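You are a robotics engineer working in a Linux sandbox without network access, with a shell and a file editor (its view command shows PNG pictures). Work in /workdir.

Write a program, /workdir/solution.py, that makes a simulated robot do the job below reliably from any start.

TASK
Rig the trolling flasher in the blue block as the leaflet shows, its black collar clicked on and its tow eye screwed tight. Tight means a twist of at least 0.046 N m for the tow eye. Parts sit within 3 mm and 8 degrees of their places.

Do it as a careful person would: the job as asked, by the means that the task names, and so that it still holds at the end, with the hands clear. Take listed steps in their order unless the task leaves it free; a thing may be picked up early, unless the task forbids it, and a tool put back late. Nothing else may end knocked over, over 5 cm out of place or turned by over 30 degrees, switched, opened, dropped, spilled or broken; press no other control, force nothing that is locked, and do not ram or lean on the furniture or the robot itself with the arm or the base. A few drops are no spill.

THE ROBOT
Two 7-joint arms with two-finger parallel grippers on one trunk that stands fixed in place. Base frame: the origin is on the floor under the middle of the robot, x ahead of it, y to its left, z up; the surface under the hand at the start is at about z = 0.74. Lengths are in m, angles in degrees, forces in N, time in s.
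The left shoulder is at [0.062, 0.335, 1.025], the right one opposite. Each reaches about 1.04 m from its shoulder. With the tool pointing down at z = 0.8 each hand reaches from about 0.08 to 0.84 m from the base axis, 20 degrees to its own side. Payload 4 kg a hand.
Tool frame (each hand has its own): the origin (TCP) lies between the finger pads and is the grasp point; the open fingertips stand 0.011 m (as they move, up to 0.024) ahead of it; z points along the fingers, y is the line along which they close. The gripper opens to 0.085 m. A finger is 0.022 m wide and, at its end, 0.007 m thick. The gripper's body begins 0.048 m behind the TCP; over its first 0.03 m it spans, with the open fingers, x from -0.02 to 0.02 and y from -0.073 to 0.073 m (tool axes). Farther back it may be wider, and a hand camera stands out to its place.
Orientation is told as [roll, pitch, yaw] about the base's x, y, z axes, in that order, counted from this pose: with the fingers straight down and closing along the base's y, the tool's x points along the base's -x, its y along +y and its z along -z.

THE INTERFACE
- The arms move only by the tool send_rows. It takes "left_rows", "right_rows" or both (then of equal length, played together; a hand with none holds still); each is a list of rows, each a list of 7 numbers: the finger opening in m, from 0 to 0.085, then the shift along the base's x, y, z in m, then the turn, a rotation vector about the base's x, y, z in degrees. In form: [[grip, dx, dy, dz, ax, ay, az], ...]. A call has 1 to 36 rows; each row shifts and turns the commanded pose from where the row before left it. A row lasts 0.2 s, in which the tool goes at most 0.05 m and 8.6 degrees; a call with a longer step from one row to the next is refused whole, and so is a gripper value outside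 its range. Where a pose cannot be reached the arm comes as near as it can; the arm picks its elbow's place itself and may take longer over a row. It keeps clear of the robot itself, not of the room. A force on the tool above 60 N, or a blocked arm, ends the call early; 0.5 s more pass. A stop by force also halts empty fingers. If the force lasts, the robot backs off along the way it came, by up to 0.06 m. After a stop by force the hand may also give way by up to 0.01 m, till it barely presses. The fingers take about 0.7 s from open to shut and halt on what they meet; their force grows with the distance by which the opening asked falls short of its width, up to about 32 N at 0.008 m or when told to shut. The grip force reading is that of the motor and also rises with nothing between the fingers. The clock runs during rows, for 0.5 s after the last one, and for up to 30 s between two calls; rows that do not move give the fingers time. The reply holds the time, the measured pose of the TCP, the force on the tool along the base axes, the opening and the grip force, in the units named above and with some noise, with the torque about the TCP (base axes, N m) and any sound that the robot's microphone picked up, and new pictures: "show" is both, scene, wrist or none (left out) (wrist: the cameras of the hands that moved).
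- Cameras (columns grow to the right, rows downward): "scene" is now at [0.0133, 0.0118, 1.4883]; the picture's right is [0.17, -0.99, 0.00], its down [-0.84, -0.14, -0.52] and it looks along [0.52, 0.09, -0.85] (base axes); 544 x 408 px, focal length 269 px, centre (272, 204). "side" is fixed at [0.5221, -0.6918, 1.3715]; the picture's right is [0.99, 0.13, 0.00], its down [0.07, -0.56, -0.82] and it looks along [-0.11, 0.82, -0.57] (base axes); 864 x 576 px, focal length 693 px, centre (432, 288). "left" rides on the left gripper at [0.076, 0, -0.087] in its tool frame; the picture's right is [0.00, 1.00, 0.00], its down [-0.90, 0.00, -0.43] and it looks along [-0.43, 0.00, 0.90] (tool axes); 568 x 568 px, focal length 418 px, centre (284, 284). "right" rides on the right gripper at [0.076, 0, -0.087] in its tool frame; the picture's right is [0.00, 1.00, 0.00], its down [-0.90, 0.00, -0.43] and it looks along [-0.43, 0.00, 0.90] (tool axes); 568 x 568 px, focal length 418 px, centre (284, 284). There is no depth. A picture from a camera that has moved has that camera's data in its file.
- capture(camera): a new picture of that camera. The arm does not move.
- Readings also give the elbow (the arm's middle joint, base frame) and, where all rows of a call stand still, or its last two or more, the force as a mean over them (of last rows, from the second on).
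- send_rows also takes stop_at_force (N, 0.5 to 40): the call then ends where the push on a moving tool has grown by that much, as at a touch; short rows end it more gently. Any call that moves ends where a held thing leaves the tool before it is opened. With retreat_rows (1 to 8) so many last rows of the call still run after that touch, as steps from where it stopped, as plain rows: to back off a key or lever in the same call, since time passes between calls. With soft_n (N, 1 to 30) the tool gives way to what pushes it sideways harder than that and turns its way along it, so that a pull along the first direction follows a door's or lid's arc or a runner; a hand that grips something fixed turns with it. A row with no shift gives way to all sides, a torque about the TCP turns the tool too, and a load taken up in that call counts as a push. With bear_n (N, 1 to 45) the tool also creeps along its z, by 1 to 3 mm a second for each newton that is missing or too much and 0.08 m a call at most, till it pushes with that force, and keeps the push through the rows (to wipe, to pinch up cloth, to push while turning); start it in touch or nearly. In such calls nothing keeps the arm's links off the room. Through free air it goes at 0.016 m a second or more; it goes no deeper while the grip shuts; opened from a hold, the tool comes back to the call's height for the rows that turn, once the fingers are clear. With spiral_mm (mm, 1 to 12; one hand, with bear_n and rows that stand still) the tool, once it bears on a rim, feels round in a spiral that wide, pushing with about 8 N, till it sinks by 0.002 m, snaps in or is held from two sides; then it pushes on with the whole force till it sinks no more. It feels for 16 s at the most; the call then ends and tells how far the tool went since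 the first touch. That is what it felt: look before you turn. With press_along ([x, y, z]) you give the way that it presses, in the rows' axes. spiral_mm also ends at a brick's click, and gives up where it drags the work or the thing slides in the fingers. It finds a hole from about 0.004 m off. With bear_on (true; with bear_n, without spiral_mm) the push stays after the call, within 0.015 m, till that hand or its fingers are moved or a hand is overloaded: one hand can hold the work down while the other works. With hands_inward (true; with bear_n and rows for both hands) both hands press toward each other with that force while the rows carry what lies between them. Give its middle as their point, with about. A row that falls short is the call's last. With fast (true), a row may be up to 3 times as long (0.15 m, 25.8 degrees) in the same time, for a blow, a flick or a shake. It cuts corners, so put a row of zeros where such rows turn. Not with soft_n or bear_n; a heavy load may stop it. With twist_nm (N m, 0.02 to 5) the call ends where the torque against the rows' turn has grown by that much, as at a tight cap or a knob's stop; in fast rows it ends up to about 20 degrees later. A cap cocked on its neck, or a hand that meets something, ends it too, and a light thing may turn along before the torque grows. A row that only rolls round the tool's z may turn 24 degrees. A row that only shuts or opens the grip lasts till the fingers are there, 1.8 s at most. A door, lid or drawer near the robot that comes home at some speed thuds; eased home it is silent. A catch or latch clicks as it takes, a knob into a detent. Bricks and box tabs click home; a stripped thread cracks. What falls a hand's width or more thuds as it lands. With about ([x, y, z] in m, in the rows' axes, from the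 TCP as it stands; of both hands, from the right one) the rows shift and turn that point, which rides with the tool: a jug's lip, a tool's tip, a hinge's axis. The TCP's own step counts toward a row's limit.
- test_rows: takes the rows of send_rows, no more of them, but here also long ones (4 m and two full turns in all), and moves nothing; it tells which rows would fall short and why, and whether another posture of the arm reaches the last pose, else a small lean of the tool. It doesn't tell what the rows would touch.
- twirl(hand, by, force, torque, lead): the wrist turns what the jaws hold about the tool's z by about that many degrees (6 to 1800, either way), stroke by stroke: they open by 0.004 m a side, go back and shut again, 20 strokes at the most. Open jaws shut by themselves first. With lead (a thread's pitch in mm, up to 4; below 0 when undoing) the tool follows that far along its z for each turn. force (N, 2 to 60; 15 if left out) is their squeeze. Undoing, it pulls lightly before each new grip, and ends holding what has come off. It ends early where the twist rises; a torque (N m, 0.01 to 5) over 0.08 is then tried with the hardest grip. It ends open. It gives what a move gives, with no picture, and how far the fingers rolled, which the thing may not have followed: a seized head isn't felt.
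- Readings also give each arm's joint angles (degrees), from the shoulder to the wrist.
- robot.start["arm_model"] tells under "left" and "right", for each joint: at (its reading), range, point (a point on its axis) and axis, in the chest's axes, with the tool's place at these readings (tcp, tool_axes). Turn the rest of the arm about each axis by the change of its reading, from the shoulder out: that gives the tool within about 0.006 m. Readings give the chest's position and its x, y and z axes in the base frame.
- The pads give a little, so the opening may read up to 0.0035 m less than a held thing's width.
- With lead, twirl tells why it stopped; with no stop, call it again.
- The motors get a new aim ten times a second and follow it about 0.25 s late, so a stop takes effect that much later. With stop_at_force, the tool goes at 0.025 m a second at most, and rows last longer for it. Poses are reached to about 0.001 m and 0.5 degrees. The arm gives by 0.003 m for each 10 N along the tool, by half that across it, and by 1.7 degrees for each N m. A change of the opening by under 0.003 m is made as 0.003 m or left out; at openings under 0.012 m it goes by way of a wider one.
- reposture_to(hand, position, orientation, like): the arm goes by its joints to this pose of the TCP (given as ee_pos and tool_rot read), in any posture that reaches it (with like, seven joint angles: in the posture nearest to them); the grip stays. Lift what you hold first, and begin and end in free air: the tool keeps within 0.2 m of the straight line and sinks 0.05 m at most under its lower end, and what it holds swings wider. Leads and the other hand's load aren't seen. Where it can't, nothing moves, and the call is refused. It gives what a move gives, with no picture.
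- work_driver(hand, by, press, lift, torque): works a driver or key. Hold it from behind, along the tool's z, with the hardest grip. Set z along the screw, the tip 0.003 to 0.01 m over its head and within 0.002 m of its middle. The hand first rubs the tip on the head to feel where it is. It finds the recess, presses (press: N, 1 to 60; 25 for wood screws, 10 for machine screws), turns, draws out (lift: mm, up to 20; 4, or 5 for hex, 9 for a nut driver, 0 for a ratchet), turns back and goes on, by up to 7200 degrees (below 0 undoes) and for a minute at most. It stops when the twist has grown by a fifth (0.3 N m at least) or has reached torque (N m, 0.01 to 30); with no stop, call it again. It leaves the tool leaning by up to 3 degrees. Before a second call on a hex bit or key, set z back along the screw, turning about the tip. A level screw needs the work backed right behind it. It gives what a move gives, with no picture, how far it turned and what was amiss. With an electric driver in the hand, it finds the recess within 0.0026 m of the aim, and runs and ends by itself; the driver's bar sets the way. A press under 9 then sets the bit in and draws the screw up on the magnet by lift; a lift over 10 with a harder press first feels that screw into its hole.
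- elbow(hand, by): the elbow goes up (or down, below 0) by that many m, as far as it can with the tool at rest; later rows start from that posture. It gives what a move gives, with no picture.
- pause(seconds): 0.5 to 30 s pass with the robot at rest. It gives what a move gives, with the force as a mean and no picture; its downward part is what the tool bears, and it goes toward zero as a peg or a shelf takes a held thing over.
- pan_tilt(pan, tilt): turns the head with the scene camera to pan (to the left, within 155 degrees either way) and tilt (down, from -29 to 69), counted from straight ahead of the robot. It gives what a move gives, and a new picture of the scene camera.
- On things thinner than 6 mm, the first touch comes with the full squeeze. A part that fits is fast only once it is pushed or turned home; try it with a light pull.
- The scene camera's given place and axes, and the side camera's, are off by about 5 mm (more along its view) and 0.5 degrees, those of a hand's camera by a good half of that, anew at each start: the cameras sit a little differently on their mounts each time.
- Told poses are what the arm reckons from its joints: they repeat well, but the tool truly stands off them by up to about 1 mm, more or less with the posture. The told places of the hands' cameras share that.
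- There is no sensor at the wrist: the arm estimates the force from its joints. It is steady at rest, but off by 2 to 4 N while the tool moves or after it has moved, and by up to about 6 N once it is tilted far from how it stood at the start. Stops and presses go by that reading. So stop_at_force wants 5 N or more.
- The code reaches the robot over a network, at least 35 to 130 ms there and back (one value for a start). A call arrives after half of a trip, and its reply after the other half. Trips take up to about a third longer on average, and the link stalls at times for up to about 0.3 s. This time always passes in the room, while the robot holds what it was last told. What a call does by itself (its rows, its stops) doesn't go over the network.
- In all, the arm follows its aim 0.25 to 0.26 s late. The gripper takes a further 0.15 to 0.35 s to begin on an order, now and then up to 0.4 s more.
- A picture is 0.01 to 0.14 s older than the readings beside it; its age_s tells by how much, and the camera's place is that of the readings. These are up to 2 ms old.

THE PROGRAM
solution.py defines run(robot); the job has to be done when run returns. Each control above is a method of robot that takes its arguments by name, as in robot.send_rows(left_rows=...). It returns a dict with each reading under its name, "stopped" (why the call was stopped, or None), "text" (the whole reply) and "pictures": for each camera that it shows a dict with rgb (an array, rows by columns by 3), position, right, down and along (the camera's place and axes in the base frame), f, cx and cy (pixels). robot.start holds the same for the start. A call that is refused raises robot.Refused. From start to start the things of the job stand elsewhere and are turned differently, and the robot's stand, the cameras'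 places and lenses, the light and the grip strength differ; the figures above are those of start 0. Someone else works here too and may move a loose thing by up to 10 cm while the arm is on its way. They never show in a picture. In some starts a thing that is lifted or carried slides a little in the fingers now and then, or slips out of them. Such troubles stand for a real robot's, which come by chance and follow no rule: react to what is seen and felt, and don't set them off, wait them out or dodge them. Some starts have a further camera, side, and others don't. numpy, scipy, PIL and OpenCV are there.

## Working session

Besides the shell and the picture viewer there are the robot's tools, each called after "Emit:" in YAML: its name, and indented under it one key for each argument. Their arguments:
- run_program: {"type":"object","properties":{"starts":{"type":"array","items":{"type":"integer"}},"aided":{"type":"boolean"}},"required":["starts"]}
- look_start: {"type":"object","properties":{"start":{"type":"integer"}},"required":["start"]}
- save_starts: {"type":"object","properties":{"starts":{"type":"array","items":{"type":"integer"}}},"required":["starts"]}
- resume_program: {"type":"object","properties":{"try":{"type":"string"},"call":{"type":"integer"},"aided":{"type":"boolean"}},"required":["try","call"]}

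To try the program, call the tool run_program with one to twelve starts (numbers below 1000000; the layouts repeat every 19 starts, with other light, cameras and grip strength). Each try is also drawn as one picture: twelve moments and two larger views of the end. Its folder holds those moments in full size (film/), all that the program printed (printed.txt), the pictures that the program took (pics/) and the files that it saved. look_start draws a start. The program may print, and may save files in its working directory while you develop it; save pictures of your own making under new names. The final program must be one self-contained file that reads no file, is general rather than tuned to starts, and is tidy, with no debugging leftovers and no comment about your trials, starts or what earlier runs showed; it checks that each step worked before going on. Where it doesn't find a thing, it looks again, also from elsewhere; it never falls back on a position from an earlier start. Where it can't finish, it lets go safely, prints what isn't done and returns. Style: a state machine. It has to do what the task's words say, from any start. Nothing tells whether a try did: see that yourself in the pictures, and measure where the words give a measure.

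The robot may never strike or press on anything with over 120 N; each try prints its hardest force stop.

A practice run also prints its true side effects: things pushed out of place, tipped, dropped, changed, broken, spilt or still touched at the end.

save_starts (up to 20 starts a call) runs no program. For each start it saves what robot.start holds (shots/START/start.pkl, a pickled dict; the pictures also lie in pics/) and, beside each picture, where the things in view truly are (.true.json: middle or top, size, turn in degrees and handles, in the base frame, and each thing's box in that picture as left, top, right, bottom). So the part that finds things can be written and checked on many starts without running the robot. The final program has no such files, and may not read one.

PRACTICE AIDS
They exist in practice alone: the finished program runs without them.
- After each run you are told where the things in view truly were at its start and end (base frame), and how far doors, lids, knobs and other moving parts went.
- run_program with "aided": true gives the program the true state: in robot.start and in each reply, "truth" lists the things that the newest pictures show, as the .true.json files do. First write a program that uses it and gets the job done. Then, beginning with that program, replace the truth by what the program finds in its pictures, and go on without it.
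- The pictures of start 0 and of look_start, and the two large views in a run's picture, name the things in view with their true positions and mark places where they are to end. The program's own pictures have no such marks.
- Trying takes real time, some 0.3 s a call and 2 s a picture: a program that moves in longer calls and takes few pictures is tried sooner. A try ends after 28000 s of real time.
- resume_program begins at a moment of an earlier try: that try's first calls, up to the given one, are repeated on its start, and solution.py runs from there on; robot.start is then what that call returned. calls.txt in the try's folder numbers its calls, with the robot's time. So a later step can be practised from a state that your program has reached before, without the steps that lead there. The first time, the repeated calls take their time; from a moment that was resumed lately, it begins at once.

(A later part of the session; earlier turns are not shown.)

```bash
cd /workdir; sed -n 1,420p src/g_job.py
```

```text
# ---------------------------------------------------------------- the job

ORDER = ["shaft", "keel weight", "green bead", "star bush", "disc star", "collar", "red bead", "leaf carrier",
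         "core tube", "leaf", "leaf", "leaf", "leaf", "leaf hood", "red bead", "nose cone", "green bead", "tow eye"]
TAB_DEPTH = 18.5 * MM
LEAF_SEAT = np.array([22, 0, 3]) * MM
CRAMPED = 0.1  # from the shaft, where the hand has no room once the star is on
EDGY = 0.065  # from the board's near edge, where a part that falls may go off the table
TRIES = 7  # for each step
TIGHT = 0.07  # N m; 0.046 are asked for
PITCH = 0.7  # mm
PLUMB = 1.9 * MM  # the lean at the hood that leaves the tow eye within 3 mm of its place
PLAIN = 0.22  # how plainly a picture has to show a part on the rig
SLOTTED = 0.5  # the share of a leaf's outline that has to show in its slot


class Rigger(Mover):
    """The job as a state machine: each state does one thing, checks it, and returns the next state."""

    def __init__(self, robot):
        super().__init__(robot)
        self.part = self.grasp = self.arm = None
        self.block = self.shaft = self.side = None
        self.sweeps = self.troubles = self.handlings = self.lean = self.past_plumb = 0
        self.clicked = self.felt = self.square = self.plumb = False
        self.misleading, self.useless, self.handled, self.trails = [], [], [], {}

    @property
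    def setbacks(self):
        """What breaks off a step: a failed check, a refused call, or a picture with nothing to measure."""
        return Trouble, self.robot.Refused, ValueError, cv2.error

    def run(self):
        state = self.get_bearings
        while state:
            try:
                state = state()
            except self.setbacks as trouble:
                print("Step %d: %s." % (len(self.rig) + 1, trouble))
                self.troubles += 1
                state = self.recover if self.troubles < TRIES else self.finish
            checkpoint(self, state)

    @property
    def rig(self):
        return self.bench.rig if self.bench else []

    def rigged(self, shape):
        return [thing for thing in self.rig if thing.shape is shape]

    # ------------------------------------------------------------ looking round

    def get_bearings(self):
        """Finds how the cameras sit on the hands, and the board."""
        pictures = self.robot.start["pictures"]
        for arm in self.arms:
            arm.mount = find_mount(pictures[arm.name])
        return self.place_board(pictures["scene"])

    def look_for_board(self):
        """Looks for the board once more, with the arms out of the way and the head turned elsewhere."""
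        for arm in self.arms:
            self.park(arm)
        return self.place_board(self.robot.pan_tilt(pan=8 * (-1) ** self.troubles, tilt=56)["pictures"]["scene"])

    def place_board(self, picture):
        """Till the board is surveyed, all that is low over it counts as taken."""
        self.bench = Bench(find_board(fixed_view(picture)))
        self.bench.fixtures = [Body(BOARD, self.bench.board.shifted(UP * 0.18))]
        return self.survey

    def survey(self):
        """Finds all the parts that are not yet on the rig; if one is missing, with a second set of pictures."""
        if self.arm and self.arm.load:
            return self.place()
        views = []
        for _ in range(2):
            views += self.sweep(self.sweeps)
            self.sweeps += 1
            if views and self.find_things(views):
                break
        return self.next_part

    def find_things(self, views):
        """Puts what the pictures show on the bench, and tells whether that is all and beyond doubt."""
        first, bench = self.block is None, self.bench
        board = best_move(BOARD, bench.board, views, shifts(*LEVEL * 0.03))
        board, share = fit(BOARD, board, views, [0.01, 0.01, 0.0001], [0.01, 0.01, 2])
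        if first:
            bench = Bench(board)
        elif len(views) > 4 and share > 0.5 and norm(board(BOARD.corners) - bench.board(BOARD.corners)).max() > 3 * MM:
            log(self.arm, "board moved %s" % np.round((board.p - bench.board.p) / MM, 1))
            bench.follow(board)
        search = Search(bench, views, bench.board([0.06, 0, 0]), np.array([0.3, 0.56]), 2 * MM, self.misleading)
        search.explain(*bench.rig, *[Body(STAR_ROUND, star.pose) for star in self.rigged(STAR)])
        search.explain(*[body for body in bench.fixtures if body.shape in (LEAFLET, STANDS[LEAFLET])])
        bench.loose = [thing for thing in bench.loose if self.still_there(search, thing)]
        search.explain(*bench.loose)
        needed, complete = ORDER[len(bench.rig):] + ["leaflet", "block"] * first, True
        for kind in KINDS.values():
            for _ in range(needed.count(kind.name) - sum(thing.kind is kind for thing in bench.loose)):
                thing, quality = search.find_anywhere(kind) if first else self.find_lost(search, kind)
                note("survey", thing, None, quality, views if kind.shape is EYE or not first else [])
                complete &= quality > kind.sure
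                if quality > (1 if first else 0.6) * kind.sure:
                    (bench.loose if kind.name in ORDER else bench.fixtures).append(thing)
                    search.explain(thing)
                    if first and kind.shape in STANDS and thing.stands:
                        bench.fixtures.append(Body(STANDS[kind.shape], thing.pose))
                        search.explain(bench.fixtures[-1])
            if kind.shape is LEAFLET:
                search.explain_room()
        blocks = [body for body in bench.fixtures if body.shape is BLOCK]
        if blocks and (complete or self.sweeps > 1):
            self.bench, self.block = bench, blocks[0]
        return complete

    @staticmethod
    def still_there(search, thing):
        quality, pose = search.rate(thing.kind, thing.pose)
        note("kept", thing, None, quality, [])
        thing.measured = False
        return quality > thing.kind.sure and norm(pose(thing.shape.middle) - thing.middle) < 0.006

    def stands(self, shape):
        return [body for body in self.bench.fixtures if body.shape is STANDS[shape]]

    def free_stands(self, shape):
        loads = [arm.load for arm in self.arms]
        taken = [thing.pose.p for thing in self.bench.loose if thing.perched and thing not in loads]
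        return [stand for stand in self.stands(shape) if all(norm(place - stand.pose.p) > 0.015 for place in taken)]

    def miss(self, thing, last):
        """Takes a thing off the bench. Unless it rolls, it will be near the way from there to where it was missed."""
        self.bench.forget(thing)
        trail = np.linspace(thing.middle, last(thing.shape.middle), 6)
        self.trails[thing.kind] = np.r_[trail, self.trails.get(thing.kind, trail[:0])]

    def find_lost(self, search, kind):
        """A part that is not where it was, and how well it fits the pictures. A leaf may be back in the rack."""
        search.trail = self.trails.get(kind) if kind.perch else None
        options = [search.find_anywhere(kind, fallen=True)]
        for stand in self.free_stands(LEAF) if kind.shape is LEAF else ():
            quality, pose = search.rate(kind, stand.pose)
            options.append((Thing(kind, pose), quality))
        return max(options, key=lambda option: option[1])

    def find_again(self, thing, views):
        """A closer measure of a thing that should be in these pictures; None if it is not."""
        kind, prior = thing.kind, thing.pose
        if thing.perched:
            axes = prior.R if kind.shape is SHAFT else swing(prior.axis, UP) @ prior.R
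            on_stand = kind.shape.resting(axes, thing.middle, BOARD_Z + kind.perch)
            rough = best_move(kind.shape, on_stand, views, shifts(*LEVEL * 0.006))
            pose, quality = fit(kind.shape, rough, views, [0.003, 0.003, 0.0002], [1, 1, 4], pivot=UP * kind.hold)
        elif kind.shape is SHAFT:
            pose, quality = fit_fallen_shaft(prior, views)
        else:
            search = Search(self.bench, views, thing.middle, kind.shape.radius + 0.02, MM)
            search.explain(*[body for body in self.bench.bodies(thing)
                             if body.cloud[:, 2].max() > thing.middle[2] + 0.015 or not kind.perch])
            found, quality = search.find(kind, thing.fallen, [prior])
            pose = found.pose
            if kind.shape is LEAF:
                pose = read_leaf(pose, views)
        note("located", Thing(kind, pose), prior, quality, views)
        return pose if quality > 0.47 else None

    # ------------------------------------------------------------ choosing and taking

    def next_part(self):
        """Picks the part that is due. Before the star makes the rig wide, what lies close round it is cleared away."""
        if len(self.rig) == len(ORDER):
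            return self.check_rig
        loose = sorted(self.bench.loose, key=lambda thing: self.from_block(thing.middle) * (-1 if thing.perched else 1))
        due = [thing for thing in loose if self.is_due(thing)]
        if not due:
            raise Trouble("the %s is not to be seen" % ORDER[len(self.rig)])
        if due[0].shape is STAR and self.troubles < 3:
            due = [thing for thing in loose if self.from_block(thing.middle) < CRAMPED and not thing.kind.perch] or due
        self.part = due[self.troubles // 3 % len(due)]
        return self.approach

    def is_due(self, thing):
        return thing.kind.name == ORDER[len(self.rig)]

    def from_block(self, point):
        return norm((point - self.block.pose.p)[:2])

    def strain(self, arm, pose):
        """How awkward a pose is for an arm."""
        wrist = arm.chain.wrist(pose)
        az, tilt = hand_angles(pose.R)
        askew = abs(wrap(az - azimuth(wrist)))
        straight = max(0, 30 - askew) / 10 * (tilt > 40)
        crossed = max(0, -(wrist + arm.chain.shoulder)[1] * np.sign(arm.chain.shoulder[1]) - 0.03) / 0.05
        return (max(0, askew - 70) / (20 if tilt > 25 else 50) + straight + crossed + max(0, norm(wrist) - 0.63) / 0.02
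                + max(0, 0.36 - norm(wrist)) / 0.02 + max(0, 0.2 - (wrist + arm.chain.shoulder)[0]) / 0.03)

    def effort(self, arm, pose):
        """The strain of a pose, and the bother of turning the hand to it or of changing hands."""
        return self.strain(arm, pose) + (angle_between(pose.R, arm.aim.R) / 90 if arm is self.arm else 3)

    def grasps(self, part):
        """The arms and grasps that can take a part, the best first; once it is measured, rather those at hand.

        A fallen leaf that cannot be brought to the rack may still be taken, to be laid down elsewhere.
        """
        bench = self.bench
        cloud, options = np.concatenate([bench.cloud(self.part), bench.rim_near(part)]), []
        for grasp in grasps_of(part, bench.floor(part.middle), part is self.part and bench.props(part)):
            pose = grasp.pose @ grasp.tool
            if bench.headroom(pose, hand_boxes(grasp.opening)) < (0.8 if part.flat else -0.5) * MM:
                continue
            for grasp.opening, bother in ((grasp.opening, 0), (grasp.width + 0.006, 12)):
                boxes = hand_boxes(grasp.opening)
                gap = min(bench.room(pose.shifted(grasp.way_off * z), boxes, cloud)
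                          for z in (0, 0.012, 0.025, 0.045, 0.07))
                if gap > 1.0 * MM:
                    cost = grasp.cost + bother + max(0, 0.012 - gap) / 0.002 + max(0, 0.004 - gap) / 0.0005
                    options += [(cost + self.effort(arm, pose) - 3 * self.at_hand(arm, pose), arm, grasp)
                                for arm in self.arms]
                    break
        spare = []
        for _, arm, grasp in sorted(options, key=lambda option: option[0]):
            pose = grasp.pose @ grasp.tool
            if self.leads_on(arm, grasp):
                if self.reaches(arm, pose.shifted(grasp.way_off * 0.08), pose):
                    yield arm, grasp
            elif part.flat:
                spare.append((arm, grasp, pose))
        yield from ((arm, grasp) for arm, grasp, pose in spare
                    if self.reaches(arm, pose.shifted(grasp.way_off * 0.08), pose))

    def at_hand(self, arm, pose):
        return self.part.measured and arm is self.arm and angle_between(pose.R, arm.aim.R) < 20

    def leads_on(self, arm, grasp):
        """Whether the arm can go on with a grasp: to a stand, to the block, or to the shaft from straight above."""
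        if not grasp.final:
            return not self.part.flat or any(self.ways_back(arm, grasp.tool.inverse(), grasp.width))
        if self.part.shape is SHAFT:
            return any(self.reaches(arm, *poses) for poses in self.ways_to_block(arm, grasp.tool.inverse()))
        if self.part.shape not in (EYE, LEAF):
            return True
        return norm(arm.chain.wrist(Pose(self.shaft.pose(UP * (SHAFT.height + 0.04)), hand(0, 0)))) < 0.715

    def approach(self):
        """Goes over the part and measures it closely; if that calls for another grasp, goes there anew."""
        part = self.part
        self.handlings += 1
        if self.handlings % 20 == 0:
            raise Trouble("the %s does not come to lie as it should" % part.kind.name)
        for arm, grasp in itertools.islice(self.grasps(part), 20 if self.attempts() % 3 < 2 else 0):
            if self.at_hand(arm, grasp.pose @ grasp.tool):
                self.grasp = grasp
                return self.take
            if self.inspect(arm, grasp.pose @ grasp.tool, grasp.pose(grasp.spot)):
                return self.approach
        for aside in (0, 0.045, 0.08) * (not part.measured):
            spot = part.middle + UP * 0.015 + aside * heading(azimuth(part.middle - self.block.pose.p))
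            views = [(arm, Pose(spot, hand(az, tilt)))
                     for arm in self.arms for az in range(-180, 180, 30) for tilt in (10, 40)]
            for arm, pose in sorted(views, key=lambda view: self.effort(*view) + lean(-view[1].axis) / 20):
                if self.inspect(arm, pose, part.middle):
                    return self.approach
        if part.measured and not part.perched and self.bench.inset(part.middle) > -0.02 * part.flat:
            return self.slide_part
        raise Trouble("there is no way to take the %s" % part.kind.name)

    def looks_over(self, pose, lowest):
        """Openings, each with two poses over the hand's pose, in which it is clear and its camera sees the part."""
        cloud, narrow = self.bench.cloud(), min(OPEN, 2 * self.part.shape.radius + 0.02)
        pairs = ((OPEN, 0.028, -0.02), (narrow, 0.04, 0), (narrow, -0.04, 0), (narrow, 0, 0))
        for rise, (opening, first, second) in itertools.product(lowest + np.arange(0, 0.1, 0.02), pairs):
            looks = [pose.shifted(UP * (rise + z) + side * pose.R[:, 1]) for z, side in ((0.03, first), (0.01, second))]
            path, boxes = spread([*looks, pose.shifted(UP * (rise + 0.01))]), hand_boxes(opening)
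            if all(self.bench.room(each, boxes, cloud) > 0.005 for each in path):
                yield opening, looks

    def inspect(self, arm, pose, spot):
        """Measures the part from two places over a pose of the hand, and tells whether the arm got there."""
        part = self.part
        lowest = max(0.02, part.cloud[:, 2].max() - spot[2] + 0.012)
        for arm.grip, looks in itertools.islice(self.looks_over(pose, lowest), 3):
            if self.reaches(arm, *looks, pose):
                if arm.grip < arm.opening - 0.005:
                    arm.move(rest=3)
                if self.go(arm, looks[0], [looks[1], pose]):
                    break
        else:
            return False
        self.arm = arm
        pose = self.find_again(part, [arm.look(), arm.look(looks[1])])
        if not pose:
            self.miss(part, part.pose)
            self.misleading.append(part.middle)
            raise Trouble("the %s is not where it was" % part.kind.name)
        for stand in self.stands(part.shape) if part.perched else ():
            if norm(stand.pose.p - part.pose.p) < 0.015:
                stand.pose = pose
        part.measured, part.pose = norm(pose(part.shape.middle) - part.middle) < 0.012, pose
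        return True

    def take(self):
        arm, part, grasp = self.arm, self.part, self.grasp
        part.pose = grasp.pose
        self.handled.append(part.cloud)
        pose, up = part.pose @ grasp.tool, grasp.way_off
        arm.grip = grasp.opening
        arm.move(pose.shifted(up * (arm.aim.p[2] - pose.p[2])), rest=2)
        arm.settle(pose.shifted(up * (0.026 if part.flat else 0.016)), grasp.pinch, rise=6 * MM)
        arrived = arm.slide(up * ((pose.p - arm.pose.p) @ up), step=0.003, stop_at_force=10)
        if not arrived and arm.pose.p[2] > pose.p[2] + 2.5 * MM:
            raise Trouble("the fingers met something beside the %s" % part.kind.name)
        arm.set_grip(0.0, rest=3)
        log(arm, "shut", pose)
        leeway = 0.003 if grasp.final or part.flat else 0.0075
        if not max(-0.004, -grasp.width / 2) < arm.opening - grasp.width < leeway:
            arm.set_grip(max(arm.opening + 0.006, grasp.opening), rest=3)
            raise Trouble("the %s is not between the fingers" % part.kind.name)
        held = arm.pose.inverse() @ part.pose
        arm.load, arm.held, arm.width = part, held.shifted([0, -held(grasp.spot)[1], 0]), arm.opening
        self.check_hold([arm.look(*self.way_up(up), step=0.012)])
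        return self.place()

    def way_up(self, up):
        """The poses that lift the held part. One from near the table's edge is drawn in over the board as it rises."""
        arm, board = self.arm, self.bench.board
        loosened, risen = arm.aim.shifted(up * 0.01), arm.aim.shifted(UP * 0.028)
        for inward in np.arange(min(0.08, EDGY - self.bench.half[0] - board.local(self.part.middle)[0]), 0.01, -0.02):
            path = [loosened, risen, risen.shifted(board.R @ [inward, 0, 0.017])]
            if self.clear(arm, spread(path[1:]), 0.003) and self.roomy(arm, arm.chain.follow(arm.joints, spread(path))):
                log(arm, "inward %.0f" % (inward / MM))
                return path
        return loosened, arm.aim.shifted(up * 0.045)

    def place(self):
        """The state that puts the held part in its place, or down if it is not yet due or needs another grip."""
        if not (self.grasp.final and self.is_due(self.part)):
            return self.lay_aside()
        return {SHAFT: self.stand_shaft, LEAF: self.slot_leaf, EYE: self.start_eye}.get(self.part.shape, self.thread)

    def check_hold(self, views):
        """Measures how the part sits between the fingers, where it may have slid."""
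        arm, shape, spot = self.arm, self.part.shape, self.grasp.spot
        if self.part.kind.perch:
            return
        views, prior = [view.in_hand() for view in views], arm.held
        arm.held, share = fit(shape, prior, views, [0.001, 0.0003, 0.001], [1, 3, 1], reaches=(5, 3, 2, 2), pivot=spot)
        across = np.cross([0, 1, 0], unit(prior(spot) - arm.mount.p))
        slid = best_move(shape, prior, views, np.array([[*across * 0.005, 0, 0, 0], [0, 0, 0, 0, 0.35, 0]]), spot)
        slid, slid_share = fit(shape, slid, views, [0.002, 0.0003, 0.002], [1, 5, 1], reaches=(5, 3, 2, 2), pivot=spot)
        note("slid", Thing(self.part.kind, slid), prior, slid_share, [])
        if slid_share > share + 0.08:
            arm.held = slid
        note("held", Thing(self.part.kind, arm.held), prior, share, views)

    def check_rim_hold(self, view):
        """Measures how a leaf sits when held by its rim: it can slide along itself and swing about the pads."""
        arm, views = self.arm, [view.in_hand(self.arm.held)]
        rough = best_move(LEAF, Pose(), views, np.array([[0, 0, 0.008, 0, 0, 0], [0, 0, 0, 0.3, 0, 0]]))
        arm.held = arm.held @ fit(LEAF, rough, views, [0.0003, 0.0003, 0.002], [4, 1, 1])[0]
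        note("held", Thing(self.part.kind, arm.held), None, 0, [view.in_hand()])

    def let_go(self, pose):
        """Opens the fingers on the part where it now stands."""
        arm = self.arm
        arm.load, arm.lost, self.part.pose, self.part.measured = None, None, pose, False
        arm.set_grip(spread_for(arm.width), rest=3)

    def free_spots(self):
        """Bare places on the board, with the gap that the part would leave there to the nearest thing."""
        grid = np.mgrid[-1:1.01:0.1, -1:1.01:0.05].reshape(2, -1).T * (self.bench.half - 0.035)
        spots, cloud = self.bench.board(np.c_[grid, np.zeros(len(grid))]), self.bench.cloud(self.part)
        gaps = cKDTree(cloud[:, :2]).query(spots[:, :2])[0] - self.part.shape.radius
        return [(spot, gap) for spot, gap in zip(spots, gaps) if gap > 0.02 and self.from_block(spot) > 1.4 * CRAMPED]

    def set_down(self):
        """Puts a part on a bare spot: upright if the hand can turn it so, else on its side. A leaf is laid flat."""
        arm, part = self.arm, self.part
        boxes, cloud = hand_boxes(spread_for(arm.width)), self.bench.cloud(part)
        _, over_origin, stands = landing(part.kind, arm.held, arm.width)
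        options = []
        for spot, gap in self.free_spots():
            for az in azimuth(spot - arm.chain.shoulder) + np.array([0, 50, -50, 90, -90]):
                pose = Pose(at_height(spot, BOARD_Z), spin(az)) @ over_origin
                cost = self.effort(arm, pose) + max(0, 0.06 - gap) / 0.008 + abs(spot[1] - self.bench.board.p[1]) / 0.15
                options.append((cost + max(0, 0.06 - self.bench.inset(spot)) / 0.02, pose))
        for _, pose in sorted(options, key=lambda option: option[0])[:600]:
            if min(self.bench.room(pose.shifted(UP * z), boxes, cloud) for z in (0, 0.03, 0.06)) > 0.012:
                if self.reaches(arm, pose.shifted(UP * 0.08), pose) and self.go(arm, pose.shifted(UP * 0.03), [pose]):
                    break
        else:
            raise Trouble("there is no room to set the %s down" % part.kind.name)
        arm.move(pose.shifted(UP * 0.008), step=0.01)
        self.lower(0.009, step=0.001, force=6)
        log(arm, "set down", pose)
        landed = arm.pose @ arm.held
        axes = swing(landed.axis, UP) @ landed.R if stands else landed.R
        self.let_go(part.shape.resting(axes, landed(part.shape.middle), BOARD_Z))
        part.fallen = True
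        if part.shape is LEAF and arm.width < 0.01:
            arm.slide(0.012 * arm.aim.R[:, 1], step=0.003)
        arm.slide(UP * (part.shape.height + 0.02), step=0.012)
        return self.approach if self.is_due(part) else self.next_part

    def ways_back(self, arm, held, width):
        """The places on the free stands to which the arm can bring a part that it holds so, the easiest first.

        There are none for a fallen leaf that is held by its faces: it was too steep to tell which way round it is.
        """
        shape, boxes, cloud, options = self.part.shape, hand_boxes(spread_for(width)), self.bench.cloud(self.part), []
        stands = [] if self.part.flat and width < 0.01 else self.free_stands(shape)
        for stand, angle in itertools.product(stands, range(0, 360, 30 if shape is STAR else 180)):
            place = stand.pose @ Pose(R=spin(angle))
            goal = place @ held.inverse()
            gap = self.bench.headroom(goal, boxes)
```

```bash
cd /workdir; cat dev/env.py; cat dev/tplumb2.py; sed -n 1,60p src/e2_survey.py | sed -n 28,60p; cat src/e_motion.py | sed -n 100,175p
```

```text
import sys,glob
sys.path.insert(0,'/workdir/dev')
for _f in sorted(glob.glob('/workdir/src/*.py')): exec(compile(open(_f).read(),_f,'exec'))
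exec(open('/workdir/dev/dbg.py').read())
from mont import mont
def section(v,c,half=22,z0=-3,z1=25,s=14,normal=None):
    """picture on the upright plane through c that faces the camera; c=(x,y,zbase)"""
    c=np.array(c,float);d=unit((c-v.camera.p)*[1,1,0]) if normal is None else normal;e=np.cross(d,UP)
    X,Z=np.meshgrid(np.arange(-half*s,half*s+1)/s,np.arange(z1*s,z0*s-1,-1)/s)
    im=cv2.remap(v.rgb,*v.project(c+X[...,None]*MM*e+Z[...,None]*MM*UP).astype(np.float32).transpose(2,0,1),cv2.INTER_CUBIC)
    im=(255*(im/255.)**0.75).astype(np.uint8).copy()
    for x in range(-half//5*5+5,half+1,5):
        for z in range(0,z1+1,5): cv2.circle(im,(int((x+half)*s),int((z1-z)*s)),1,(0,255,255) if x and z else (255,0,255),-1)
    return im
def plan_view(v,c,half=22,s=10):
    c=np.array(c,float);X,Y=np.meshgrid(np.arange(-half*s,half*s+1)/s,np.arange(half*s,-half*s-1,-1)/s)
    im=cv2.remap(v.rgb,*v.project(c+np.dstack([X,Y,0*X])*MM).astype(np.float32).transpose(2,0,1),cv2.INTER_CUBIC)
    im=(255*(im/255.)**0.75).astype(np.uint8).copy()
    for x in range(-half//5*5+5,half+1,5):
        for z in range(-half//5*5+5,half+1,5): cv2.circle(im,(int((x+half)*s),int((half-z)*s)),1,(0,255,255) if x and z else (255,0,255),-1)
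    return im
def overlay(v,shape,pose,half=None,s=3,more=()):
    c=v.project(pose(shape.middle));half=half or int(shape.radius*v.f/v.camera.local(pose(shape.middle))[2]*1.25)+6
    s=s if s>20 else s*2*half;k=s/(2*half)
    M=np.array([[k,0,(half-c[0])*k],[0,k,(half-c[1])*k]]);im=cv2.warpAffine(v.rgb,M,(int(s),int(s)),flags=cv2.INTER_CUBIC)
    for sh,po in ((shape,pose),*more):
        for u in seen_edges(sh,po,v)[1]: cv2.circle(im,tuple(np.round((M@np.r_[u,1])*16).astype(int)),20,(0,255,255),-1,cv2.LINE_AA,4)
    return im
def survey_data(N):
    d=glob.glob('/workdir/runs/01[78]_start%d'%N)[0];p,R,T,names=pickle.load(open(d+'/survey.pkl','rb'))
    return Pose(p,R),[loadv(d+'/s%d'%i) for i in range(len(names))],names,T,loadv(d+'/scene')
NAMES={'green rig bead':'green bead','red rig bead':'red bead','rotor leaf':'leaf','flasher shaft':'shaft','star collar':'collar'}
def true_things(T):
    out=[];seen=[]
    for t in T:
        k=KINDS[NAMES.get(t['name'],t['name'])];R=spin(t['yaw'])
        if any(n==k.name and norm(np.array(c)-t['centre'])<.005 for n,c in seen): continue
        seen.append((k.name,t['centre']))
        if k.name=='shaft': R=np.array([[0,0,1],[-1,0,0],[0,-1,0.]]).T
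        th=Thing(k,Pose(np.array(t['centre'])-R@k.shape.middle,R));th.tilt=t['tilt'];out.append(th)
    S=[t for t in out if t.kind.name=='shaft'][0].middle.copy();S[2]=BOARD_Z
    th=Thing(KINDS['block'],Pose(S+[0.076,-0.014,0],spin(90)));th.tilt=0
    return out+[th],S
"""Lean measurements of check_rig, redone from a final run's own pictures. usage: RUN start x0 y0"""
exec(open('/workdir/dev/env.py').read())
import json
def pic(f):
    j=json.load(open(f[:-4]+'.json'));j['rgb']=cv2.imread(f)[...,::-1].copy();return j
ims=[]
run=sys.argv[1]
for a in sys.argv[2:]:
    s,x0,y0=a.split(',');x0,y0=float(x0),float(y0)
    d='/workdir/runs/%s_start%s'%(run,s)
    mounts={n:find_mount(pic(d+'/pics/000_%s.png'%n)) for n in('left','right')}
    fs=sorted(glob.glob(d+'/pics/*_[lr]*.png'));pairs=[]
    def view(f):
        j=pic(f);cam=Pose(np.array(j['position']),Rotation.from_matrix(np.array([j['right'],j['down'],j['along']]).T).as_matrix())
        tool=cam@CAMERA_MOUNT.inverse();return View(j,tool@mounts[f.split('_')[-1][:-4]],tool,.085)
    foot=np.array([x0+.075,y0-.014,.7615]);R=spin(90)
    while True:
        vs=[view(f) for f in fs[-2:]]
        if not all(abs(v.tool.p[2]-.8715)<.004 and abs(norm(v.tool.p[:2]-foot[:2])-.11)<.006 for v in vs): break
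        pairs.insert(0,(fs[-1][-13:-4],vs));fs=fs[:-2]
    for name,views in pairs:
        prior=Pose(np.r_[foot[:2],.9195],R)
        rough=best_move(HOOD,prior,views,shifts(*LEVEL*.006))
        p,share=fit(HOOD,rough,views,[.003,.003,.001],[1,1,.01])
        for v in views: v.covered|=HOOD.draw(v,p)|STAR.draw(v,Pose(np.r_[foot[:2],.8205],R))|CARRIER.draw(v,Pose(np.r_[foot[:2],.84],R))
        blk=Pose(np.r_[foot[:2],.758],R)
        b,bs=fit(BLOCK,blk,views,[.002,.002,.001],[.01,.01,1])
        print(s,name,[int(hand_angles(v.tool.R)[0]) for v in views],'hood',np.round((p.p-prior.p)/MM,1),'%.2f'%share,'block',np.round((b.p-blk.p)/MM,1),'%.2f'%bs,'lean %.1f'%((p.p[0]-b.p[0])/MM),flush=True)
    if pairs: ims+=[overlay(v,HOOD,p,half=284,s=500,more=[(BLOCK,b)]) for v in views]
mont(ims,'/tmp/m.png',4)
        to_grid = cv2.getRotationMatrix2D((x.shape[1] / 2, x.shape[0] / 2), yaw, 1)
        turned = cv2.warpAffine(warmth, to_grid, x.shape[::-1], flags=cv2.WARP_INVERSE_MAP)
        merit = 2 * cv2.boxFilter(turned, -1, size, normalize=False) - cv2.boxFilter(turned, -1, wider, normalize=False)
        row, column = np.unravel_index(merit.argmax(), merit.shape)
        if merit.max() > best[0]:
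            column, row = to_grid @ [column, row, 1]
            best = merit.max(), Pose([x[0, 0] + row * cell, y[0, 0] + column * cell, BOARD_Z], spin(yaw))
    return best[1]


HUES = {"wood": (0.0, 0.0, 0.035, 0.04), "brown": (0.15, 0.05, 0.07, 0.08), "table": (-0.32, -0.18, 0.04, 0.04),
        "grey": (-0.12, -0.22, 0.055, 0.07), "blue": (-0.29, -0.43, 0.045, 0.05), "orange": (0.53, 0.3, 0.11, 0.25),
        "red": (1.0, -0.08, 0.25, 0.12), "green": (-0.62, 0.6, 0.17, 0.22), "brass": (0.03, 0.55, 0.09, 0.22)}


def colour_maps(view, board):
    """How likely each pixel has each colour. Hues are means and spreads of the tints, counted from the board's."""
    tint = tints(cv2.GaussianBlur(view.rgb, (0, 0), 0.6))
    on_board = (BOARD.draw(view, board) > 0) & (view.covered == 0)
    a, b, light = np.moveaxis(tint - np.median(tint[on_board] if on_board.any() else tint[0], axis=0), -1, 0)
    odds = {name: (1 + (((a - a0) / da) ** 2 + ((b - b0) / db) ** 2) / 8) ** -5 / np.sqrt(da * db)
            for name, (a0, b0, da, db) in HUES.items()}
    total = sum(odds.values())
    maps = {name: (each / total).astype(np.float32) for name, each in odds.items()}
    blurred_rim = cv2.morphologyEx(BOARD.draw(view, board), cv2.MORPH_GRADIENT, np.ones((3, 3))) > 0
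    maps["grey"][blurred_rim] *= 0.5
    maps["silver"] = maps["grey"] + maps["wood"] * np.clip((-a / 2 - b - 0.07) / 0.05, 0, 1) * ~blurred_rim
    maps["white"] = maps["grey"] * np.clip((light + 0.7) / 0.3, 0, 1)
    maps["black"] = maps["grey"] * np.clip((-0.3 - light) / 0.3, 0, 1)
    maps["paper"] = (1 - maps["table"]) * (view.hit(view.pixels(), BOARD_Z)[..., 0] > board.p[0] + 0.155)
    maps["foreign"] = 1 - maps["wood"] - maps["brown"] - maps["table"] - maps["blue"]
    return maps

        hops = [q for a, b in zip(stops, stops[1:]) if abs(b - a).max() > 1 for q in arm.chain.hops(a, b)]
        poses = [arm.chain.forward(q)[0] for q in hops[:-1]] + [goal]
        for pose, q in zip(poses, hops):
            if not arm.reposture(pose, q):
                half = (arm.joints + q) / 2
                if not (arm.reposture(arm.chain.forward(half)[0], half) and arm.reposture(pose, q)):
                    return False
        return True

    def glance(self, arm, *steps):
        """A picture from the first of some nearby places that the hand can get to, else from where it is."""
        for step in steps:
            path = spread([arm.aim, arm.aim.shifted(step)])
            if norm(arm.chain.wrist(path[-1])) < 0.722 and self.roomy(arm, arm.chain.follow(arm.joints, path)):
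                if self.clear(arm, path[-1:], 0.004):
                    return arm.look(path[-1], step=0.015)
        return arm.look()

    def look_down(self, arm, eye, target):
        """A picture taken from eye, or from a little farther out, toward a target; None if the arm can't get there."""
        arm.grip = OPEN
        for ahead, az in itertools.product((0, 0.04, 0.08), (0, 40, -40)):
            place = eye + [ahead, 0, 0]
            along = unit(target - place)
            right = unit(np.cross(along, heading(az)))
            if self.go(arm, Pose(place, np.c_[right, np.cross(along, right), along]) @ arm.mount.inverse()):
                return arm.look()
        return None

    def sweep(self, turn_number):
        """Pictures from above along the whole board, each half by the hand on its side; each turn from other places."""
        board, views = self.bench.board, []
        for k, y in enumerate(np.linspace(0.41, -0.41, 7 + turn_number % 3)):
            eye = board([(0.08, -0.05)[(k + turn_number) % 2], y, 0.4])
            views.append(self.look_down(self.arms[int(y > 0.01)], eye, board([-0.03 * (turn_number % 2), 0.8 * y, 0])))
        return [view for view in views if view]

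    def leave(self, arm):
        """Rises into free air."""
        risen = self.free_above(arm, arm.aim)
        if risen is not arm.aim:
            arm.move(risen, step=0.02)

    def go(self, arm, goal, then=()):
        """Brings a hand to a goal, in a posture from which it can go on through the poses of then; tells if it did."""
        for other in self.arms:
            if other is not arm:
                self.park(other)
        if norm(goal.p - arm.aim.p) < 0.2 and norm(rotvec(goal.R @ arm.aim.R.T)) < 0.6:
            if self.clear(arm, spread([arm.aim, goal])[1:], 0.005):
                if self.roomy(arm, arm.chain.follow(arm.joints, spread([arm.aim, goal, *then]))) and arm.move(goal):
                    return True
        self.leave(arm)
        entry = self.free_above(arm, goal)
        if not self.clear(arm, spread([entry, goal]), 0.002):
            return False
        for q in self.postures(arm, [entry, goal, *then]):
            stops = self.joint_route(arm, q)
            if stops and self.ride(arm, stops, entry) and (entry is goal or arm.move(goal, step=0.02)):
                return True
        return False

    def travel(self, arm, goal, then=()):
        if not self.go(arm, goal, then):
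            raise Trouble("the %s arm finds no way" % arm.name)

    def park(self, arm):
        """Folds an arm up out of the way."""
        if abs(arm.joints - PARKED)[[1, 3, 5]].max() < 8 and norm(arm.pose.p - arm.chain.forward(PARKED)[0].p) < 0.03:
            return
        self.leave(arm)
        stops = self.joint_route(arm, PARKED)
        if not (stops and self.ride(arm, stops, arm.chain.forward(PARKED)[0])):
            raise Trouble("the %s arm cannot make way" % arm.name)
```

```bash
cd /workdir; cat src/c_shapes.py
```

```text
# ---------------------------------------------------------------- shapes (sizes in mm)

def circle(count):
    angles = (np.arange(count) + 0.5) * 2 * np.pi / count
    return np.c_[np.cos(angles), np.sin(angles), np.zeros(count)]


def ring_edge(radius, z):
    out = circle(int(np.clip(radius / MM * 3, 16, 48)))
    return out * radius + UP * z, np.cross(UP, out), out


class Round:
    """A turned, convex piece: (radius, height) from its foot up, round a bore with chamfered mouths."""

    def __init__(self, outline, bore=0.0, mouths=(0.7, 0.7), place=None, crease=60):
        self.r, self.z = np.array(outline, float).T * MM
        self.crease = np.cos(np.radians(crease))
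        self.bore, self.mouths, self.place = bore * MM, np.array(mouths) * MM, place or Pose()
        r, z = np.r_[0, self.r, 0], np.r_[self.z[0], self.z, self.z[-1]]
        self.normals = unit(np.c_[np.diff(z), -np.diff(r)])
        self.corners = np.concatenate([circle(20) * r + UP * z for r, z in zip(self.r, self.z)])

    def edges(self, eye):
        pieces = []
        for k, (r, z) in enumerate(zip(self.r, self.z)):
            points, tangents, out = ring_edge(r, z)
            below, above = (n[0] * (out @ eye - r) + n[1] * (eye[2] - z) > 0 for n in self.normals[k:k + 2])
            keep = below | above if self.normals[k] @ self.normals[k + 1] < self.crease else below != above
            pieces.append((points[keep], tangents[keep]))
        for k, (nr, nz) in enumerate(self.normals[1:-1]):
            cosine = (self.r[k] - nz * (eye[2] - self.z[k]) / max(nr, 1e-6)) / max(np.hypot(*eye[:2]), 1e-6)
            for angle in np.arctan2(eye[1], eye[0]) + np.array([1, -1]) * np.arccos(cosine) if abs(cosine) < 1 else ():
                out = np.array([np.cos(angle), np.sin(angle), 0])
                a, b = (out * self.r[j] + UP * self.z[j] for j in (k, k + 1))
                pieces.append(segment(a, b, int(np.clip(norm(b - a) / (1.5 * MM), 1, 40))))
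        if self.bore:
            pieces += [ring_edge(self.bore, z)[:2] for z in (self.z[0] + self.mouths[0], self.z[-1] - self.mouths[1])]
        return stack(pieces)

    def holds(self, points):
        r, z = np.hypot(points[..., 0], points[..., 1]), points[..., 2]
        mouth = np.maximum(0, np.maximum(self.z[0] + self.mouths[0] - z, z - self.z[-1] + self.mouths[1]))
        inner = self.bore + mouth + 0.1 * MM if self.bore else -1
        return (z > self.z[0]) & (z < self.z[-1]) & (r > inner) & (r < np.interp(z, self.z, self.r) - 0.15 * MM)

    def draw(self, mask, pixels):
        patch = fill(np.zeros_like(mask), cv2.convexHull(pixels(self.corners)))
        if self.bore > 3 * MM:
            ends = [fill(np.zeros_like(mask), pixels(circle(20) * self.bore + UP * z)) for z in self.z[[0, -1]]]
            patch &= ~(ends[0] & ends[1])
        mask |= patch

    def cloud(self):
        points = []
        for z in np.linspace(self.z[0], self.z[-1], int((self.z[-1] - self.z[0]) / (5 * MM)) + 2):
            outer = np.interp(z, self.z, self.r)
            for r in np.arange(outer, 0, -8 * MM):
                points.append(circle(int(r / MM * 1.3) + 3) * r + UP * z)
        return np.concatenate(points)


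class Rod(Round):
    """A stretch of the shaft; only its two sides count as edges."""

    def __init__(self, low, high):
        super().__init__([(1.95, low), (1.95, high)])

    def edges(self, eye):
        side, count = unit(np.cross(UP, eye)) * self.r[0], int(np.clip((self.z[1] - self.z[0]) / (2 * MM), 8, 50))
        return stack([segment(way + UP * self.z[0], way + UP * self.z[1], count) for way in (side, -side)])


class Box:
    def __init__(self, low, high, place=None):
        self.low, self.high, self.place = np.array(low) * MM, np.array(high) * MM, place or Pose()
        self.corners = np.array([np.where([i & 1, i & 2, i & 4], self.high, self.low) for i in range(8)])

    def edges(self, eye):
        pairs = [(self.corners[i], self.corners[i | bit]) for bit in (1, 2, 4) for i in range(8) if not i & bit]
        return stack([segment(a, b, int(np.clip(norm(b - a) / (2.5 * MM), 2, 16))) for a, b in pairs])

    def holds(self, points):
        return np.all((points > self.low + 0.1 * MM) & (points < self.high - 0.1 * MM), axis=-1)

    def draw(self, mask, pixels):
        fill(mask, cv2.convexHull(pixels(self.corners)))

    def cloud(self):
        axes = [np.linspace(a, b, int((b - a) / (6 * MM)) + 2) for a, b in zip(self.low, self.high)]
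        grid = np.stack(np.meshgrid(*axes), -1).reshape(-1, 3)
        return grid[~self.holds(grid)]


class Sheet:
    """A thin flat piece, given by its rim and a round hole."""

    def __init__(self, rim, place=None, bore=0.0):
        self.corners, self.place, self.bore = np.c_[rim, np.zeros(len(rim))] * MM, place or Pose(), bore * MM

    def edges(self, eye):
        pairs = zip(self.corners, np.roll(self.corners, -1, 0))
        rim = [segment(a, b, max(1, round(norm(b - a) / (3 * MM)))) for a, b in pairs]
        return stack(rim + [ring_edge(self.bore, 0)[:2]] * (self.bore > 0))

    def holds(self, points):
        return np.zeros(points.shape[:-1], bool)

    def draw(self, mask, pixels):
        fill(mask, pixels(self.corners))

    def cloud(self):
        low, high = self.corners.min(0), self.corners.max(0)
        step = max(5 * MM, norm(high - low) / 30)
        grid = np.mgrid[low[0]:high[0]:step, low[1]:high[1]:step, 0:1].reshape(3, -1).T
        rim = (self.corners[:, :2] / MM).astype(np.float32)
        inside = np.array([cv2.pointPolygonTest(rim, tuple(point[:2] / MM), True) > 1 for point in grid])
        return np.concatenate([self.edges(None)[0][::2], grid[inside & (norm(grid) > self.bore)]])


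def fill(mask, polygon):
    return cv2.fillPoly(mask, [np.round(np.reshape(polygon, (-1, 2)) * 16).astype(np.int32)], 1, shift=4)


class Shape:
    """A thing made of pieces; its z is its axis, counted from its foot."""

    SIGHT_STEPS = np.array([0.5, 1, 1.7, 2.6, 3.8, 5.5, 8, 11, 15, 19, 24, 30, 38, 48]) * MM

    def __init__(self, *pieces, face=None):
        self.pieces, self.face = pieces, face
        self.corners = np.concatenate([piece.place(piece.corners) for piece in pieces])
        self.cloud = np.concatenate([piece.place(piece.cloud()) for piece in pieces])
        self.height = self.corners[:, 2].max()
        self.middle = UP * self.height / 2
        self.radius = norm(self.corners - self.middle).max()

    def showing(self, R):
        """What shows of it: of a mirror-bright part that stands, its top face alone."""
        return self.face if self.face and lean(R[:, 2]) < 20 else self

    def edges(self, eye):
        """Edge points that can be seen from eye, and their directions."""
        found = []
        for piece in self.pieces:
            points, tangents = piece.edges(piece.place.local(eye))
            found.append((piece.place(points), tangents @ piece.place.R.T))
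        points, tangents = stack(found)
        sight = unit(eye - points)
        line = points[:, None] + self.SIGHT_STEPS[:, None] * sight[:, None]
        hidden = np.any([piece.holds(piece.place.local(line)).any(1) for piece in self.pieces], axis=0)
        keep = ~hidden & (abs((sight * tangents).sum(1)) < 0.995)
        return points[keep], tangents[keep]

    def draw(self, view, pose, mask=None, corner=(0, 0)):
        mask = np.zeros(view.size[::-1], np.uint8) if mask is None else mask
        for piece in self.pieces:
            frame = pose @ piece.place
            piece.draw(mask, lambda points: (view.project(frame(points)) - corner).astype(np.float32))
        return mask

    def raised(self, height):
        """Its pieces, moved up along its axis."""
        pieces = [copy.copy(piece) for piece in self.pieces]
        for piece in pieces:
            piece.place = piece.place.shifted(UP * height)
        return pieces

    def resting(self, R, xy, floor):
        """The pose with these axes whose middle is over xy and that touches the floor."""
        return Pose(at_height(xy - R @ self.middle, floor - (self.corners @ R[2]).min()), R)


class Plan:
    """A shape as seen from straight above."""

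    def __init__(self, shape, pose):
        size = int(shape.radius / MM) + 30
        self.corner, drawn = pose(shape.middle)[:2] - size * MM, np.zeros((2 * size, 2 * size), np.uint8)
        for piece in shape.pieces:
            frame = pose @ piece.place
            piece.draw(drawn, lambda points: ((frame(points)[:, :2] - self.corner)[:, ::-1] / MM).astype(np.float32))
        outward, inward = (cv2.distanceTransform(side, cv2.DIST_L2, 5) for side in (1 - drawn, drawn))
        self.distance = (outward - inward) * MM

    def outside(self, points):
        """How far points lie outside its outline."""
        cells = np.round((points[:, :2] - self.corner) / MM).astype(int)
        return self.distance[tuple(np.clip(cells, 0, len(self.distance) - 1).T)]

    def around(self, gap):
        return self.corner + np.argwhere(abs(self.distance - gap) < 0.5 * MM) * MM


def star_half_width(out):
    return 90 - np.sqrt(60.1 ** 2 - out ** 2)


def leaf_half_width(out):
    return np.sqrt(59.4 ** 2 - out ** 2) - 43.9


def star_rim():
    out = np.linspace(-39.3, 39.3, 15)
    return np.concatenate([np.c_[star_half_width(out), out] @ spin(angle)[:2, :2].T for angle in (0, 90, 180, 270)])


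def leaf_rim():
    z = np.linspace(0, 80, 17)
    half = leaf_half_width(z - 40)
    return np.r_[np.c_[half, z], np.c_[-half, z][-2:0:-1]]


ON_EDGE = turn([np.pi / 2, 0, 0])
BORE = 2.35
BEAD = Shape(Round([(4.4, 0), (5.9, 1.5), (6.5, 3.8), (6.5, 6.2), (5.9, 8.5), (4.4, 10)], BORE))
KEEL = Shape(Round([(7, 0), (9, 2.2), (9, 13.8), (7, 16)], BORE),
             face=Shape(Round([(9, 13.8), (7, 16)], BORE, crease=40)))
BUSH = Shape(Round([(12.5, 0), (13, 0.5), (13, 7.2), (12.2, 8)], BORE, (0.7, 0)),
             Round([(7.2, 8), (7.2, 17), (6.3, 18)], BORE, (0, 0.7)))
COLLAR = Shape(Round([(12.4, 0), (13, 0.6), (13, 6.9), (12.4, 7.5)], 7.5, (0.5, 0.5)))
CARRIER = Shape(Round([(7.5, 0), (7.5, 33.3), (6.8, 34)], BORE),
                *[Box((7, -3.35, 0), (35.5, 3.35, 21), Pose(R=spin(angle))) for angle in (0, 90, 180, 270)],
                *[Sheet([(11.5, -1.7), (33, -1.7), (33, 1.7), (11.5, 1.7)], Pose(UP * 21 * MM, spin(angle)))
                  for angle in (0, 90, 180, 270)])
TUBE = Shape(Round([(5, 0), (5.5, 0.5), (5.5, 50.3), (5, 50.8)], BORE))
HOOD = Shape(Round([(31, 0), (31, 8.3), (30.3, 9)], BORE, (0.7, 0)),
             Round([(7.8, 9), (7.8, 18.3), (7.1, 19)], BORE, (0, 0.7)))
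CONE = Shape(Round([(9.5, 0), (10, 0.5), (10, 7.5), (5.5, 15)], BORE), face=Shape(Round([(5.5, 13), (5.5, 15)], BORE)))
EYE = Shape(Round([(6, 0), (6.4, 2.5), (6.4, 9.5), (3.5, 11.8)]),
            Round([(5.7, -1), (6.4, -0.4), (6.4, 0.4), (5.7, 1)], 4.4, (0, 0), Pose([0, 0, 17 * MM], ON_EDGE)))
STAR = Shape(Sheet(star_rim(), Pose(UP * 0.8 * MM), bore=22))
STAR_ROUND = Shape(Round([(60, 0), (60, 1.2)]))
LEAF = Shape(Sheet(leaf_rim(), Pose(R=ON_EDGE)))
TAB = Shape(Box((-5.7, -2, 0), (5.7, 2, 22)), Round([(5, 22), (5, 25)]))
SHAFT = Shape(*TAB.pieces, Rod(25, 223))
BLOCK = Shape(Box((-50, -35, 0), (50, 35, 22)))
EASEL = Pose(R=pitch(-68))
LEAFLET = Shape(Sheet([(0, -210), (60, -210), (60, 210), (0, 210)], EASEL))
BOARD = Shape(Box((-150, -380, -18), (150, 380, 0)))

# What belongs to a thing and stays when it is taken, in that thing's frame.
STANDS = {
    LEAFLET: Shape(*[Sheet([(-3, y), (305, y), (305, y + 115), (-3, y + 115)], EASEL) for y in range(-230, 230, 115)]),
    BLOCK: Shape(*[Box((near, -24, 0), (near + 12, 24, 8), Pose(R=spin(90 * k)))
                   for k, near in enumerate((50, 35, 50, 35))]),
    SHAFT: Shape(*[Box((top, -half, z - 6), (14, half, z + 6)) for top, half in ((2, 15), (-7, 5)) for z in (94, 164)]),
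    STAR: Shape(Round([(14, -20), (14, 0)]), Round([(7, 0), (7, 8)])),
    LEAF: Shape(Box((-16, -22.5, -6), (16, 22.5, 0)), Box((-14, -4, 0), (14, 4, 16))),
    TUBE: Shape(Round([(2.2, 0), (2.2, 12)]))}


def hand_boxes(opening):
    """The hand as boxes in the tool frame: pads, fingers, links, body, camera and wrist."""
    face, tip = opening / 2 / MM, fingertip(opening) / MM
    sided = [((-11, face, tip - 37.5), (11, face + 6.5, tip)),
             ((-8, face + 6, tip - 22), (8, face + 13, tip - 2)),
             ((-14, face + 1, tip - 50), (14, face + 20, tip - 22)),
             ((-20, min(face, 8), -62), (20, face / 2 + 46, tip - 47))]
    boxes = sided + [((a[0], -b[1], a[2]), (b[0], -a[1], b[2])) for a, b in sided]
    boxes += [((-20, -73, -105), (20, 73, -52)), ((-38, -42, -150), (38, 42, -100)), ((-56, -20, -123), (-34, 20, -84)),
              ((60, -18, -118), (99, 18, -83)), ((30, -48, -172), (84, 48, -135)), ((-46, -46, -260), (46, 46, -150)),
              ((-75, -75, -385), (75, 75, -260))]
    return np.array(boxes) * MM


def finger_mask(view):
    """The pixels of a hand's picture that its own fingers cover."""
    mask = np.zeros(view.size[::-1], np.uint8)
    for low, high in hand_boxes(view.opening)[:9]:
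        fill(mask, cv2.convexHull(view.project(view.tool(Box(low / MM, high / MM).corners)).astype(np.float32)))
    return cv2.dilate(mask, np.ones((5, 5), np.uint8))


# ---------------------------------------------------------------- fitting shapes to pictures

def seen_edges(shape, pose, view):
    points, tangents = shape.edges(pose.local(view.camera.p))
    uv, normals = view.outline(pose(points), tangents @ pose.R.T)
    keep = view.contains(uv, 6)
    if view.bench:
        keep &= (pose(points)[:, 2] > BOARD_Z - 3 * MM) | (view.bench.inset(view.hit(uv, BOARD_Z)) < -0.5 * MM)
    pixel = np.round(uv[keep]).astype(int)
    keep[keep] = view.covered[pixel[:, 1], pixel[:, 0]] == 0
    return points[keep], uv[keep], normals[keep]


def fit(shape, pose, views, shift, tilt, reaches=(6, 4, 3, 2, 2), prior=None, pivot=None):
    """Fits a shape's edges to pictures; shift (m) and tilt (degrees) say how far it may be off the prior.

    Gives the pose and the share of its edges that were found.
    """
    prior = prior or pose
    pivot = shape.middle if pivot is None else pivot
    sigma = np.r_[np.broadcast_to(shift, 3), np.radians(np.broadcast_to(tilt, 3))]
    base = Pose(prior(pivot), prior.R)
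    x = np.r_[pose(pivot) - base.p, rotvec(pose.R @ prior.R.T)]
    share = 0.0

    def placed(x):
        return base.nudged(x) @ Pose(-pivot)

    for reach in reaches:
        marks = []
        for view in views:
            points, uv, normals = seen_edges(shape, placed(x), view)
            if len(points) > 3:
                offset, strength = view.nearest_edges(uv, normals, reach)
                marks.append((view, points, uv + normals * offset[:, None], normals, strength))
        if not marks:
            return pose, 0.0

        def misses(x):
            now = placed(x)
            return np.concatenate([((view.project(now(points)) - target) * normals).sum(1)
                                   for view, points, target, normals, _ in marks])

        strength = np.concatenate([mark[4] for mark in marks])
        for _ in range(2):
            weight = np.clip(strength / 0.04, 0, 1) / np.sqrt(1 + (3 * misses(x) / reach) ** 2) / 1.2
            x = refine(lambda x: misses(x) * weight, x, sigma, 1)
        share = np.mean(np.clip(strength / 0.025, 0, 1) * np.exp(-0.5 * (misses(x) / 0.9) ** 2))
    return placed(x), share


def best_move(shape, pose, views, moves, pivot=None):
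    """Tries a grid spanned by two small moves (shift and turn); gives the pose with the most contrast at its edges."""
    pivot = shape.middle if pivot is None else pivot

    def moved(u):
        return Pose(pose(pivot), pose.R).nudged(np.asarray(u) @ moves) @ Pose(-pivot)

    seen = []
    for view in views:
        points, uv, normals = seen_edges(shape, pose, view)
        if len(points) > 5:
            flow = np.stack([view.project(moved(u)(points)) - view.project(moved(-u)(points))
                             for u in np.eye(2)], 1) / 2
            seen.append((view, uv, normals, flow))
    if not seen:
        return pose
    count = int(np.clip(max(norm(flow).max() for *_, flow in seen), 3, 45))
    grid = np.mgrid[-count:count + 1, -count:count + 1].reshape(2, -1).T / count
    grid = grid[norm(grid) <= 1]
    merit = 0
    for view, uv, normals, flow in seen:
        spots = uv[:, None] + grid @ flow
        g = norm(sample(view.img, spots + normals[:, None]) - sample(view.img, spots - normals[:, None]))
        merit = merit + np.sqrt(np.minimum(g, 0.15)).mean(0)
    return moved(grid[(merit * (1 - 0.08 * norm(grid) ** 2)).argmax()])


def shifts(*ways):
    return np.c_[ways, np.zeros((len(ways), 3))]


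LEVEL = np.eye(3)[:2]
```

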